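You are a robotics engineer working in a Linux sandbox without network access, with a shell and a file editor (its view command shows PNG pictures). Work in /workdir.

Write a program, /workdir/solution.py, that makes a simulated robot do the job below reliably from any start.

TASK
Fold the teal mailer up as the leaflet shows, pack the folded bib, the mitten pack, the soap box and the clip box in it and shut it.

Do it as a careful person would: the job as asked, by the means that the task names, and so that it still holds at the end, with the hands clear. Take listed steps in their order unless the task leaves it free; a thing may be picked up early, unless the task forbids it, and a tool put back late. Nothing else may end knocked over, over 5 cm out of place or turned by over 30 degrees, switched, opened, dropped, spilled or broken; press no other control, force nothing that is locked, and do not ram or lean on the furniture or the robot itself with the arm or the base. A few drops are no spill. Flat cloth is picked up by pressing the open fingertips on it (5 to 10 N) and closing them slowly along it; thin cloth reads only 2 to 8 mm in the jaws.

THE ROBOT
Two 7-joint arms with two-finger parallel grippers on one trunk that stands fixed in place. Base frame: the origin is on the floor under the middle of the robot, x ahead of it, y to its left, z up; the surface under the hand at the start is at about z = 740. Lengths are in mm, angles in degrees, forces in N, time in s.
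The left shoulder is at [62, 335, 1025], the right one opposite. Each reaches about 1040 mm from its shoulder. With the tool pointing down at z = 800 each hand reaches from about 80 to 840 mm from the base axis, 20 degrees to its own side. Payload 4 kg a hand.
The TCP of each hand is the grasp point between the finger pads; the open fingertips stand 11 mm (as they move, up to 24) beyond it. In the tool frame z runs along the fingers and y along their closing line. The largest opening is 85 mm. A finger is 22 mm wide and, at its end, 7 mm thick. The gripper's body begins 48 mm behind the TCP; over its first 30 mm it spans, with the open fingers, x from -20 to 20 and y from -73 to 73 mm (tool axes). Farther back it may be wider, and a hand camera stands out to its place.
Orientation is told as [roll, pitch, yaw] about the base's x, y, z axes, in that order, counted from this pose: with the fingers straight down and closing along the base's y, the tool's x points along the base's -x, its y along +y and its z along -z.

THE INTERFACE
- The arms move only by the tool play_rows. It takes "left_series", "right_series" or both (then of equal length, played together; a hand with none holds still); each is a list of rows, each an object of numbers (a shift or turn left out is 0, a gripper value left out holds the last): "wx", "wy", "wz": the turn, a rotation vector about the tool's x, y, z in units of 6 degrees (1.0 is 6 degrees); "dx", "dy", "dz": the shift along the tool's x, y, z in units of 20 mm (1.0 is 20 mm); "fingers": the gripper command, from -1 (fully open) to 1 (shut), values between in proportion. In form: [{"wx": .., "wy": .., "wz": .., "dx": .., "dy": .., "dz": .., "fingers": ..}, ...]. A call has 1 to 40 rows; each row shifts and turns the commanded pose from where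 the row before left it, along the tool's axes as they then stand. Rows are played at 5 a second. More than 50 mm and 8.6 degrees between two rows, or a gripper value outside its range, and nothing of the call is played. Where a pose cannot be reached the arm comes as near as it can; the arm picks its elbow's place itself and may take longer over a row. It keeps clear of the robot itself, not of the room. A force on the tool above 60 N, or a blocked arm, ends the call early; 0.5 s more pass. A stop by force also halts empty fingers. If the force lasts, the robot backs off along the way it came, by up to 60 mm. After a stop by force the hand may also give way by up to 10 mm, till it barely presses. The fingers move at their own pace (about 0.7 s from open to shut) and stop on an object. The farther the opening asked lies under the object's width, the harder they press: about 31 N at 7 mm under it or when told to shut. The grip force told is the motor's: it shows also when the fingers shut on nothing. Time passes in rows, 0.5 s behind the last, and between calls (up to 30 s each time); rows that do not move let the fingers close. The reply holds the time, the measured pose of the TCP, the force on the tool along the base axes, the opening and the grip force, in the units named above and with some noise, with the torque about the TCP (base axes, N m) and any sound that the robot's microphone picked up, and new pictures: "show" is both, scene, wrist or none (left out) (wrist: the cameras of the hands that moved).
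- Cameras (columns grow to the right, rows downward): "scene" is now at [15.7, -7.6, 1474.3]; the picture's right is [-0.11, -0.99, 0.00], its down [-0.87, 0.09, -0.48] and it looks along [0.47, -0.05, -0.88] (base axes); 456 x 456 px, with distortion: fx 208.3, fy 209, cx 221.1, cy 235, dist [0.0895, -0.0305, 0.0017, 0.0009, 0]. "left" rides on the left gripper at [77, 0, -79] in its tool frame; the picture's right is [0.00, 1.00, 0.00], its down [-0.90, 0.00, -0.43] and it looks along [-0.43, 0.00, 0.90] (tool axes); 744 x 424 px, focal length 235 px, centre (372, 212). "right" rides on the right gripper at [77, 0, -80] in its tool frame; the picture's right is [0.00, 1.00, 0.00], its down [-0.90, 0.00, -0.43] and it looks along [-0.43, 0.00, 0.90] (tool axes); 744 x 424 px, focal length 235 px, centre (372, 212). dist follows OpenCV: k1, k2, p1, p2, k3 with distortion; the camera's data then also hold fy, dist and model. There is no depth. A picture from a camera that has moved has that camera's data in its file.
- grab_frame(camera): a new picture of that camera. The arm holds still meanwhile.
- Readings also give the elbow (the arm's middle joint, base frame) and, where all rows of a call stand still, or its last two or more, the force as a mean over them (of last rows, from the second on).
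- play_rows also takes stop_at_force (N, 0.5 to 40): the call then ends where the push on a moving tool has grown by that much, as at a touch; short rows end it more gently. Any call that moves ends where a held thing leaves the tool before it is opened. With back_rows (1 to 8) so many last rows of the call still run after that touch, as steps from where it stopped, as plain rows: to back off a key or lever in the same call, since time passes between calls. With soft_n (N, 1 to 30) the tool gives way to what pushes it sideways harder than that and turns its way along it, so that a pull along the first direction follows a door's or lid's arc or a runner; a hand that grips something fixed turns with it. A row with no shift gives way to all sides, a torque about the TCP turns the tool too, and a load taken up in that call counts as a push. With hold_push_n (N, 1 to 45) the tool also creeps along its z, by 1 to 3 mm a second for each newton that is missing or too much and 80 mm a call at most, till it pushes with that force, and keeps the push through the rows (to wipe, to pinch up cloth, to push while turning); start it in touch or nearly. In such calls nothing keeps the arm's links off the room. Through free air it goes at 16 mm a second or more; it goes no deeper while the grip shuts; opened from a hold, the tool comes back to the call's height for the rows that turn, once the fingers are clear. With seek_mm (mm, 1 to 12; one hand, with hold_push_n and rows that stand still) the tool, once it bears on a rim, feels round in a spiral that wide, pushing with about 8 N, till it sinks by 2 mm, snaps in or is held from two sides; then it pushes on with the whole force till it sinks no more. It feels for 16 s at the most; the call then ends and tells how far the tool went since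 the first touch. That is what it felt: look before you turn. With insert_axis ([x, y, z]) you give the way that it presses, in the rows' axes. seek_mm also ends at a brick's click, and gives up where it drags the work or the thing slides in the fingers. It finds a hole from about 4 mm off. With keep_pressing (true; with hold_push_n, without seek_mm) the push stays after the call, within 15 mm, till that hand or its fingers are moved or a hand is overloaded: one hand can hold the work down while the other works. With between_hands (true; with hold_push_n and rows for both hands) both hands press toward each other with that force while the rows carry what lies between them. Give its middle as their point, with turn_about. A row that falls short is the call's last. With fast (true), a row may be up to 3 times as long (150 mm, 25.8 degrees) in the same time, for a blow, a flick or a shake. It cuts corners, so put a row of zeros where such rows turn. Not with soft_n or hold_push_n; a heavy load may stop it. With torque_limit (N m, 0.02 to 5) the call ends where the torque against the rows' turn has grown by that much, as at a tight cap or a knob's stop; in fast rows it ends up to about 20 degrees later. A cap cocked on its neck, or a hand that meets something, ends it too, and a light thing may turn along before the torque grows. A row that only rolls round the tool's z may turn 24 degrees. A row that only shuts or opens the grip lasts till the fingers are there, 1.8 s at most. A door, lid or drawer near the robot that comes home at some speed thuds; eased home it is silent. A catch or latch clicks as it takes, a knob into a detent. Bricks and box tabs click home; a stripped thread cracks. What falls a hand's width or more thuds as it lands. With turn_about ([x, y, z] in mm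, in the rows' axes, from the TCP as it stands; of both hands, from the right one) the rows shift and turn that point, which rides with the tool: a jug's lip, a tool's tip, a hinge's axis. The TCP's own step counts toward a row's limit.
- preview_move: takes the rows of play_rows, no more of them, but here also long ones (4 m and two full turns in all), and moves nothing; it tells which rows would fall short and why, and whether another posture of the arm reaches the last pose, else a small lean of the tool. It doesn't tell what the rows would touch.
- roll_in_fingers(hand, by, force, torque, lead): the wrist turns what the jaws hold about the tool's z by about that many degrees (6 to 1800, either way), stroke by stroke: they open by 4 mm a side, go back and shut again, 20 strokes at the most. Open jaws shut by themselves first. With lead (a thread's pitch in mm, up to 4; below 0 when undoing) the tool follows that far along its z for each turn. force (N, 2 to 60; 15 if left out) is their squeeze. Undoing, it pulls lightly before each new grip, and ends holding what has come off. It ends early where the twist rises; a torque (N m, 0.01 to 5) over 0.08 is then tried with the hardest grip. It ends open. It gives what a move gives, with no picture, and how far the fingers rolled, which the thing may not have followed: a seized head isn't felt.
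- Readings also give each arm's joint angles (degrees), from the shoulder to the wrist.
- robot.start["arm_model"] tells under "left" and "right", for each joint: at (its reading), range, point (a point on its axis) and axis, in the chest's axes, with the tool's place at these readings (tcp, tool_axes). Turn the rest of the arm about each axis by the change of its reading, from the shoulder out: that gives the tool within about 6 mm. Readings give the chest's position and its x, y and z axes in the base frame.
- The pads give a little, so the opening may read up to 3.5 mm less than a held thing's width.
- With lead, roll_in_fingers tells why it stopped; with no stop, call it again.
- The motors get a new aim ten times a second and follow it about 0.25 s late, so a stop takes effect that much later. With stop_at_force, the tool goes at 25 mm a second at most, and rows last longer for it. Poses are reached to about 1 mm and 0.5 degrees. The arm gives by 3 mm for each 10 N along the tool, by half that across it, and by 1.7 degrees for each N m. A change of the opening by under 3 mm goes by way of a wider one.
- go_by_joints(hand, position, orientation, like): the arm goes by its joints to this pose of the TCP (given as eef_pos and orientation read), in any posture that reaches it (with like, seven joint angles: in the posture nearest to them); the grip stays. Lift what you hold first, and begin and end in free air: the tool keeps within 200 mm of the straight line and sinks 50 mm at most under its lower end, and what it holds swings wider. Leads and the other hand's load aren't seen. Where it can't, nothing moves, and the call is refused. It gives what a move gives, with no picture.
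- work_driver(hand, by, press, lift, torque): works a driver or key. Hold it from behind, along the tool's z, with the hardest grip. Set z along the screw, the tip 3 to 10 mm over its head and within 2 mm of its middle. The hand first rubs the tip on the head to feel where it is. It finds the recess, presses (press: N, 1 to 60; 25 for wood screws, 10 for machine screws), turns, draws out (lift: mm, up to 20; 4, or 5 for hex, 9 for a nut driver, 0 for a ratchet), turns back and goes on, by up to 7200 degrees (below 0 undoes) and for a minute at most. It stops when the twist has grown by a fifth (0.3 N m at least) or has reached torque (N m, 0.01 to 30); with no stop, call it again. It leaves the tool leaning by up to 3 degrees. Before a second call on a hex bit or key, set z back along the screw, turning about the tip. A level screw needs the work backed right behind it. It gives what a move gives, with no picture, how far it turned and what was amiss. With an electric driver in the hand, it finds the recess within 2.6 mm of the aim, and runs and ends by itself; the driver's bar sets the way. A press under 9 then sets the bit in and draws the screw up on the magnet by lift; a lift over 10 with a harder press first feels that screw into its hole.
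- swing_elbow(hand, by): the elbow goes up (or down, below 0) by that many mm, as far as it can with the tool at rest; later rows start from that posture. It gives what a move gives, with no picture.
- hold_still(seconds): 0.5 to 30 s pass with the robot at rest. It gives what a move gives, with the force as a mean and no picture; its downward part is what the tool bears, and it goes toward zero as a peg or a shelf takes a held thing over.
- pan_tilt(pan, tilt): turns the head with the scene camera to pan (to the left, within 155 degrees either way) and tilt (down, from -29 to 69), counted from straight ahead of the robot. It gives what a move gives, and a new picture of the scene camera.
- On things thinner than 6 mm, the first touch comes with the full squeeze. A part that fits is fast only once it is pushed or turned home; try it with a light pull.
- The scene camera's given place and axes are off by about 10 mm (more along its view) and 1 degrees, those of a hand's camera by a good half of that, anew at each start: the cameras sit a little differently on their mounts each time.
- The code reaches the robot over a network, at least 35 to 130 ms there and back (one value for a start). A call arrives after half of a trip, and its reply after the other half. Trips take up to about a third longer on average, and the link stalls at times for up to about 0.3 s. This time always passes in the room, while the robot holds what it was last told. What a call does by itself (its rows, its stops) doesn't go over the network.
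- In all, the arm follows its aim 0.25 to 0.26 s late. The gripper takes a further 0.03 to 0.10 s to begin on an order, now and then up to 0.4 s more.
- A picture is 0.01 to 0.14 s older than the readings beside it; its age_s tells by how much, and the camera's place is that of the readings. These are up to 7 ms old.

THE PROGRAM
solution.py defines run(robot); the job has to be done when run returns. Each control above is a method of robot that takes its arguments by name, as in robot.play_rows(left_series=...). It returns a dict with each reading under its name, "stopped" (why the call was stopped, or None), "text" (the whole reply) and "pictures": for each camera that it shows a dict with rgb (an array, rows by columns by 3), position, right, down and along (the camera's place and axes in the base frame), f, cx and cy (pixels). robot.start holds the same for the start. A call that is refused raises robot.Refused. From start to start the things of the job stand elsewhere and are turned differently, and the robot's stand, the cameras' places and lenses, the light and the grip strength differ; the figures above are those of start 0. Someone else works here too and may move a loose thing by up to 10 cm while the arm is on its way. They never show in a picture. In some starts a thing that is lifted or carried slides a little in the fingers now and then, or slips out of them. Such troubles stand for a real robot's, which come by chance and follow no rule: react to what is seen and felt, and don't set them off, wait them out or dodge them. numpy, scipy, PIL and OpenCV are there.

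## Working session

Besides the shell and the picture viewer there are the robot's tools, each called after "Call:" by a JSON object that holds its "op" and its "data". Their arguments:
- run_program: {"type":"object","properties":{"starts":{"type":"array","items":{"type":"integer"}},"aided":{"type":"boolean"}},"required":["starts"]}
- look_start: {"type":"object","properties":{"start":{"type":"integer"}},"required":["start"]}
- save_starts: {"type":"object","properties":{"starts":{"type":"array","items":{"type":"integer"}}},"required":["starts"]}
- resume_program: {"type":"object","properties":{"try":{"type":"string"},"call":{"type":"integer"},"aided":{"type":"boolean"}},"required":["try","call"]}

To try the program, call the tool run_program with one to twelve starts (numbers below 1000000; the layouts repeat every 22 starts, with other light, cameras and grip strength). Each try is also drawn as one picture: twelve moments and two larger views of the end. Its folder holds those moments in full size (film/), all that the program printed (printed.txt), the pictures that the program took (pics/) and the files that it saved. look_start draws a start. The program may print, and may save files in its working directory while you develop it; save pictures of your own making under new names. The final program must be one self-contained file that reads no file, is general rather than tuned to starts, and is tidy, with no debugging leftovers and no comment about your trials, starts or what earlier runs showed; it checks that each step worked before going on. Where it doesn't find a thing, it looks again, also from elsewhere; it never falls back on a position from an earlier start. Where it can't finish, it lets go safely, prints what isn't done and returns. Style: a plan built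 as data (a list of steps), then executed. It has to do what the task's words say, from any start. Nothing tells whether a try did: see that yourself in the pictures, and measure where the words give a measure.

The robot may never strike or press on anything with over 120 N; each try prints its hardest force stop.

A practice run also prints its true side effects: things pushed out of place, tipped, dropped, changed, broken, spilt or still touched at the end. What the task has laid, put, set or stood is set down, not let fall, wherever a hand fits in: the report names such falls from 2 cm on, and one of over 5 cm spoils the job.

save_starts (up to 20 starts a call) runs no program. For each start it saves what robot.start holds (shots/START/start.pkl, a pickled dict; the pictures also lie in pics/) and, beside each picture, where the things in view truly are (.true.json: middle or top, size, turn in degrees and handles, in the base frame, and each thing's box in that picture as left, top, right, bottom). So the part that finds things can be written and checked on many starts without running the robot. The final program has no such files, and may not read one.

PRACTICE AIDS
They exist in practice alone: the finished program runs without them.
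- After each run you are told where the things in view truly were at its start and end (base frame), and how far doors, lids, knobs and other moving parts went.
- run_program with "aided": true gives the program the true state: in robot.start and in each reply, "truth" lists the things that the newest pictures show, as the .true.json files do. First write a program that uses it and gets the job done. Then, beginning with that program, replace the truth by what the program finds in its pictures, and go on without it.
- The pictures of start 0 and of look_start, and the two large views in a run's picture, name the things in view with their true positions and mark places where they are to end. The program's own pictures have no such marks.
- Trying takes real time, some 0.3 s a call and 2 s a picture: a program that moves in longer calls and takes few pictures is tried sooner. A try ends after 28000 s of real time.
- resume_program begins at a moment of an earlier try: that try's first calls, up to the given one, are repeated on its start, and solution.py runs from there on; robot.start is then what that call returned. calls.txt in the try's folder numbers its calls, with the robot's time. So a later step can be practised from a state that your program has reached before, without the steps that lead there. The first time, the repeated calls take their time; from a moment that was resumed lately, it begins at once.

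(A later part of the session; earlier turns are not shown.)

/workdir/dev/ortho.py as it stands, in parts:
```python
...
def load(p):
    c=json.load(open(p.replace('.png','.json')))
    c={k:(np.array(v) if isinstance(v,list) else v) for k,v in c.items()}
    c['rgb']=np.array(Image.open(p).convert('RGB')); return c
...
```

View /tmp/d.png

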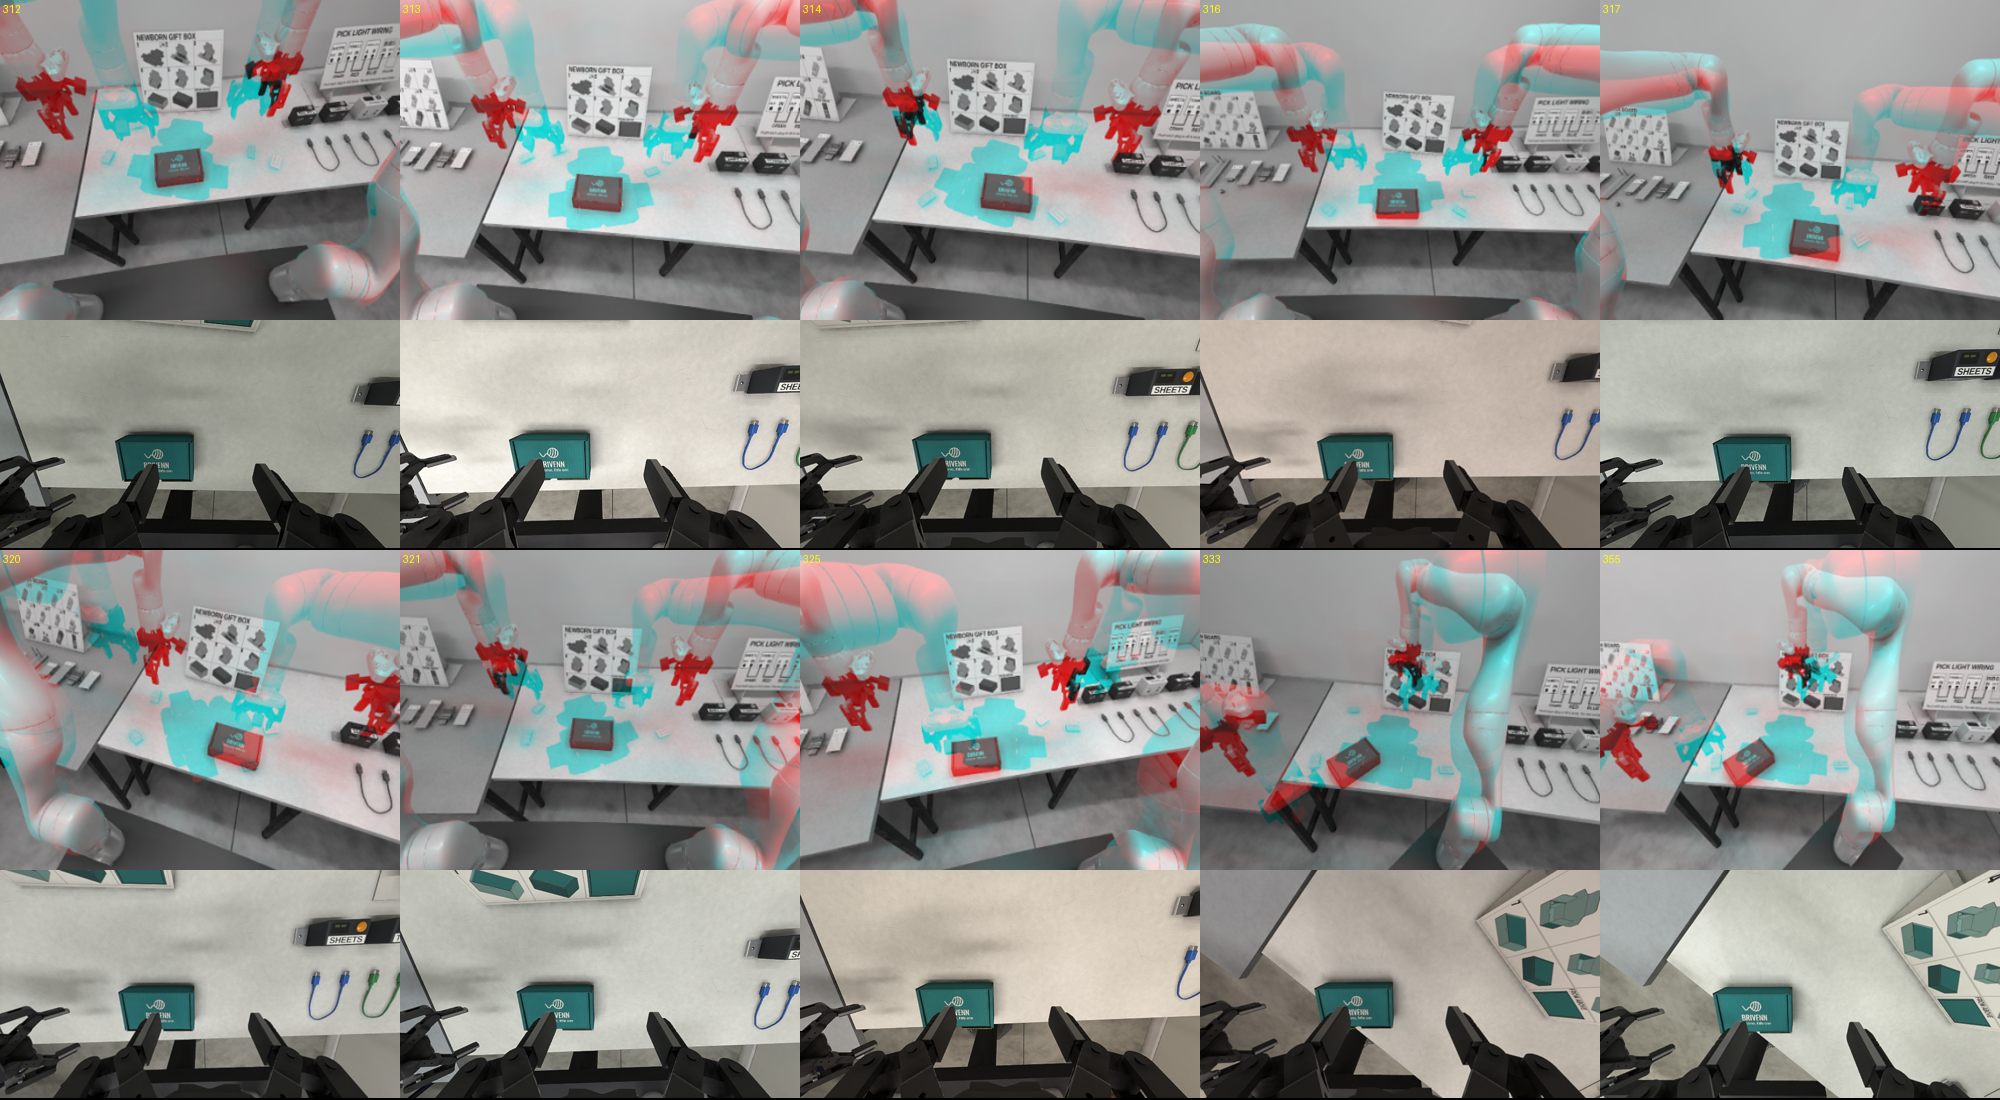

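View /tmp/s.png

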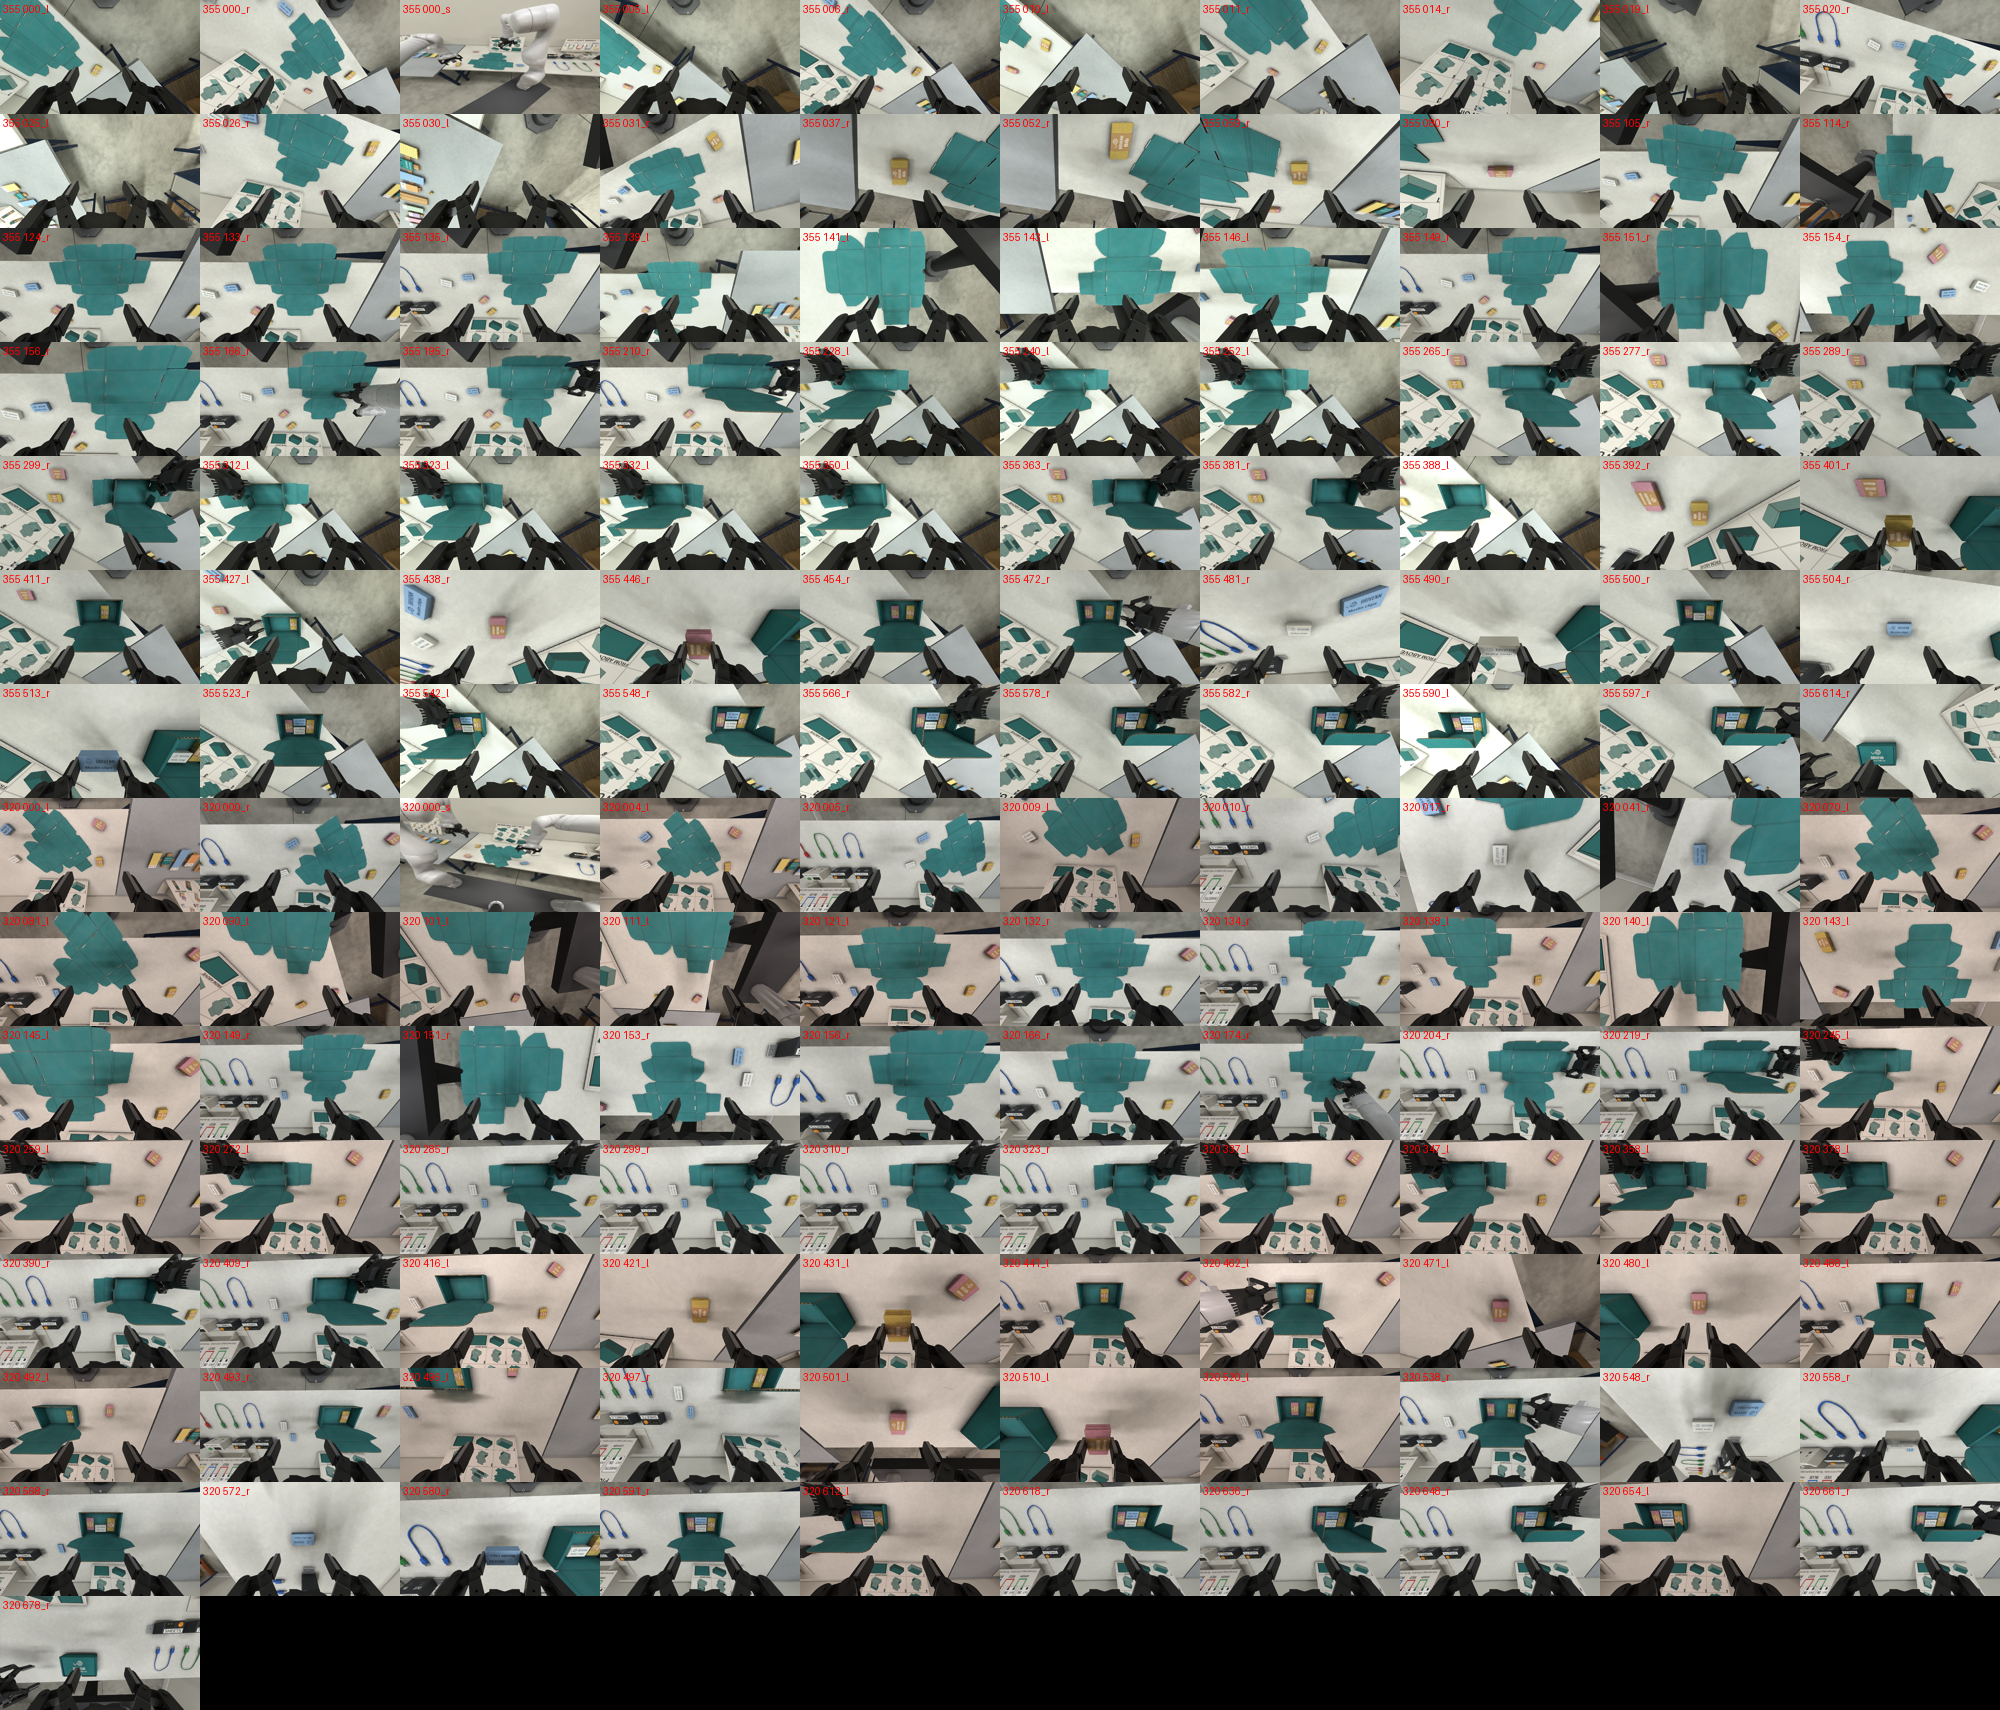

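```bash
cd /workdir; python - <<'E'
from PIL import Image, ImageDraw
import glob, json
W=Image.new('RGB',(12*165,10*150))
for r,d in enumerate(sorted(glob.glob('runs/091*'))):
    fs=[f for f in sorted(glob.glob(d+'/pics/*.png')) if json.load(open(f[:-3]+'json'))['position'][2]<955]
    print(d,len(fs))
    for c,f in enumerate(fs[:12]):
        im=Image.open(f).convert('RGB').crop((140,0,604,424)).resize((165,150)); ImageDraw.Draw(im).text((3,3),d[-3:]+' '+f.split('/')[-1][:5],fill='red'); W.paste(im,(c*165,r*150))
W.save('/tmp/s.png')
E
awk '$1>=22 && $1<=42' runs/091_start355/calls.txt | tr '\n' ';'
```

```text
runs/091_start312 9
runs/091_start313 10
runs/091_start314 11
runs/091_start316 9
runs/091_start317 11
runs/091_start320 12
runs/091_start321 9
runs/091_start325 11
runs/091_start333 10
runs/091_start355 12
22 110.1 s grab_frame;23 110.2 s grab_frame;24 129.5 s go_by_joints;25 136.4 s go_by_joints;26 140.8 s play_rows;27 140.8 s grab_frame;28 141.9 s play_rows;29 143.6 s play_rows;30 144.4 s play_rows;31 145.9 s play_rows;32 147.5 s play_rows;33 151.7 s play_rows;34 152.8 s hold_still;35 154.0 s play_rows;36 154.9 s play_rows;37 155.7 s go_by_joints;38 160.1 s play_rows;39 160.1 s grab_frame;40 164.3 s play_rows;41 165.5 s play_rows;42 175.6 s go_by_joints;
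```

View /tmp/s.png

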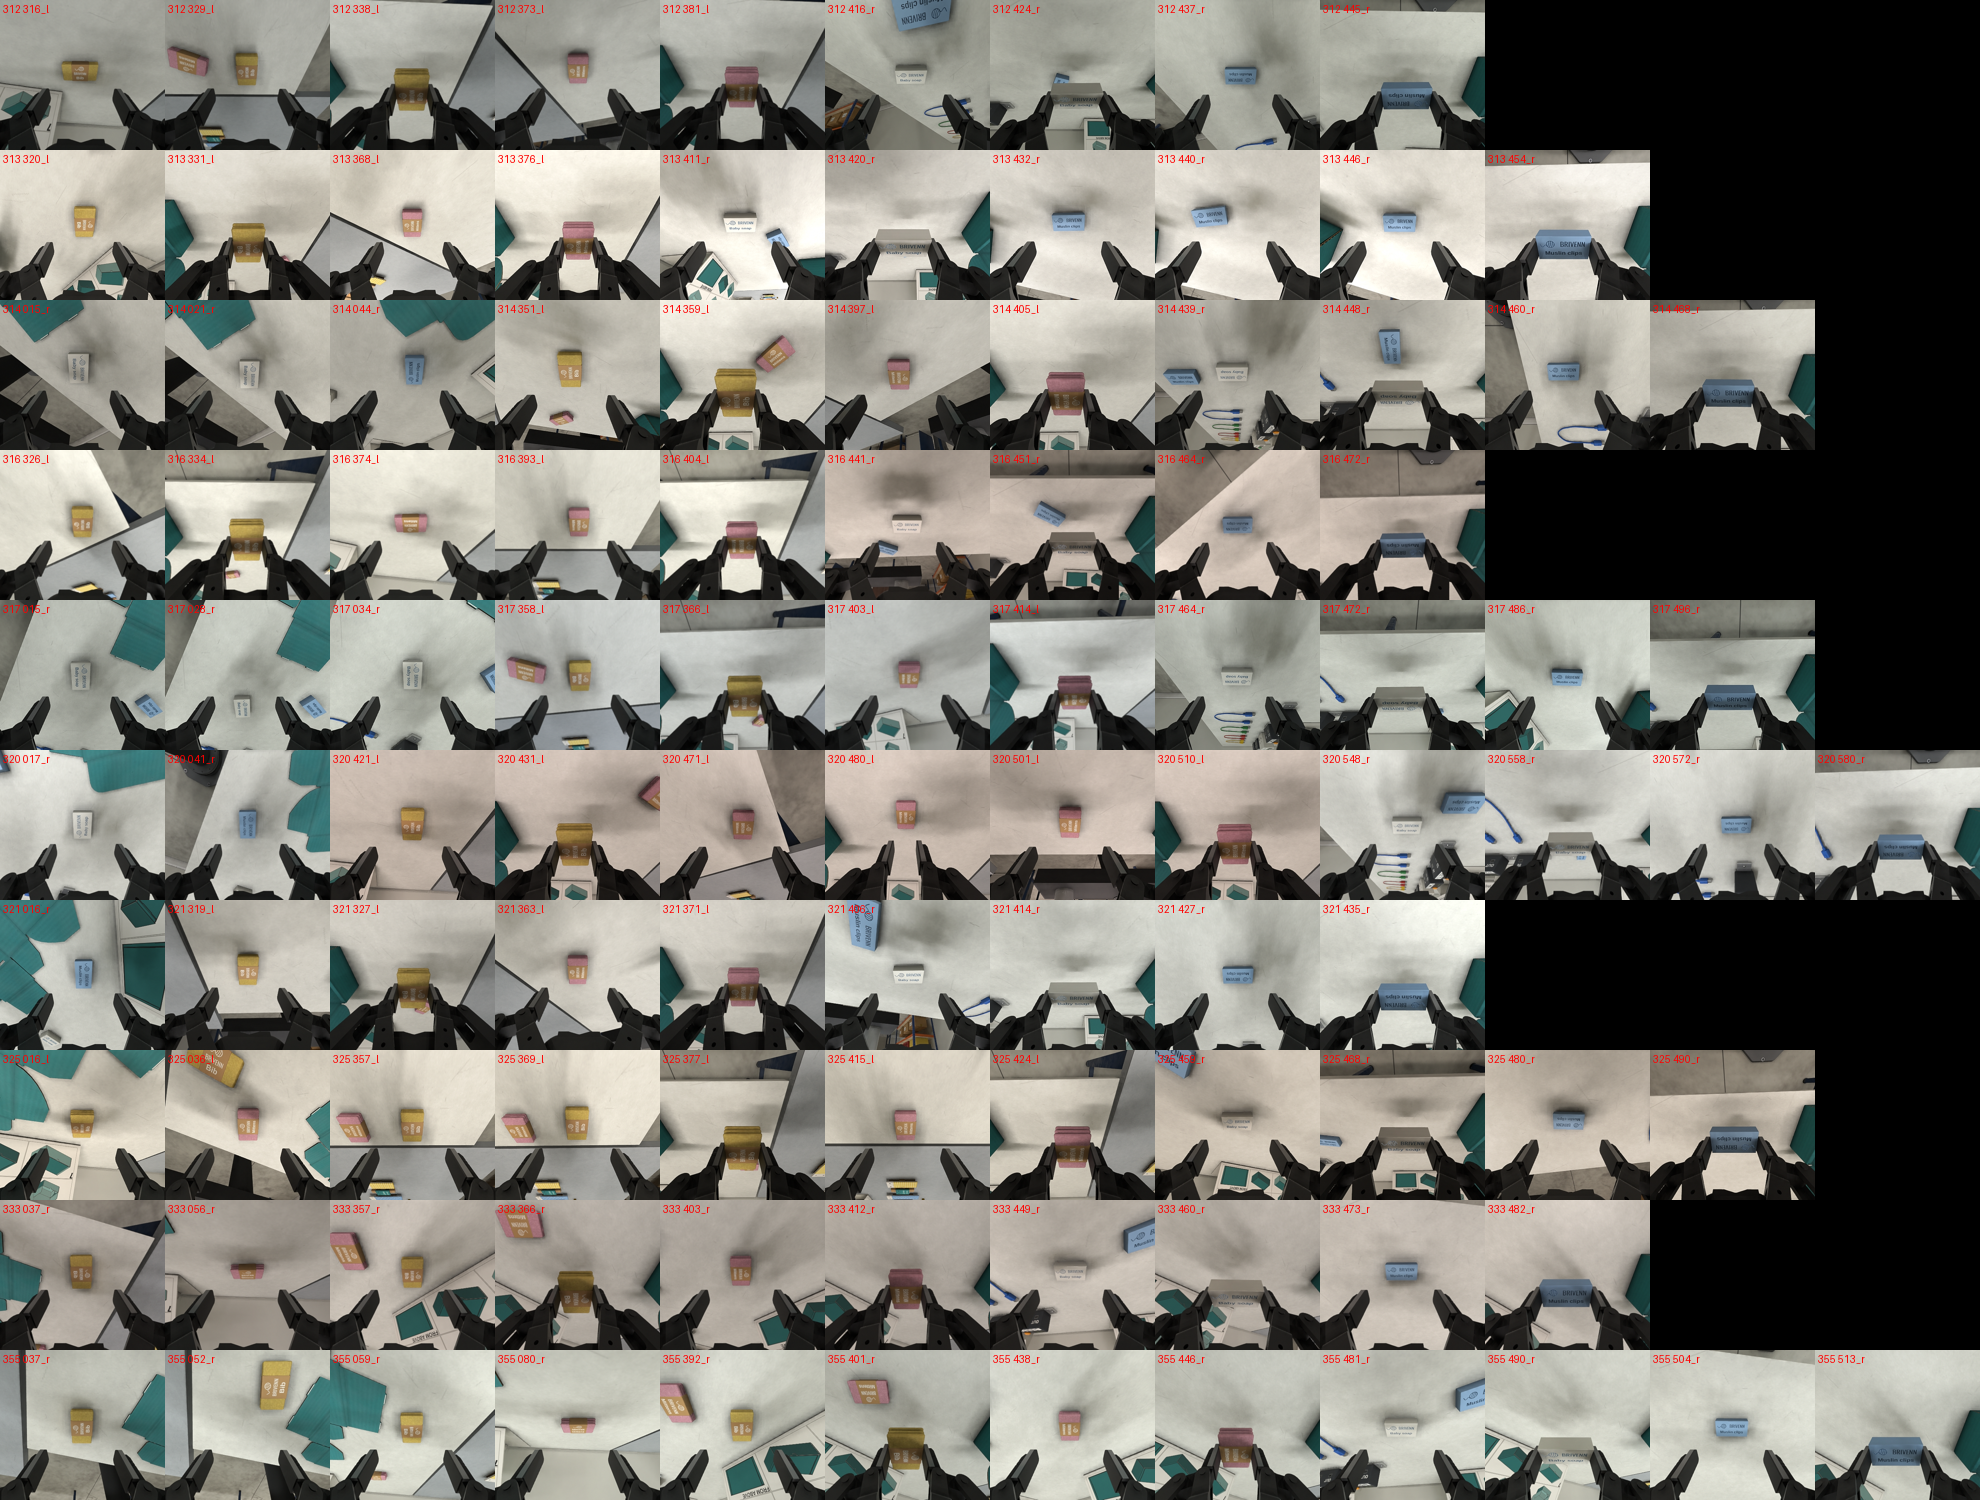

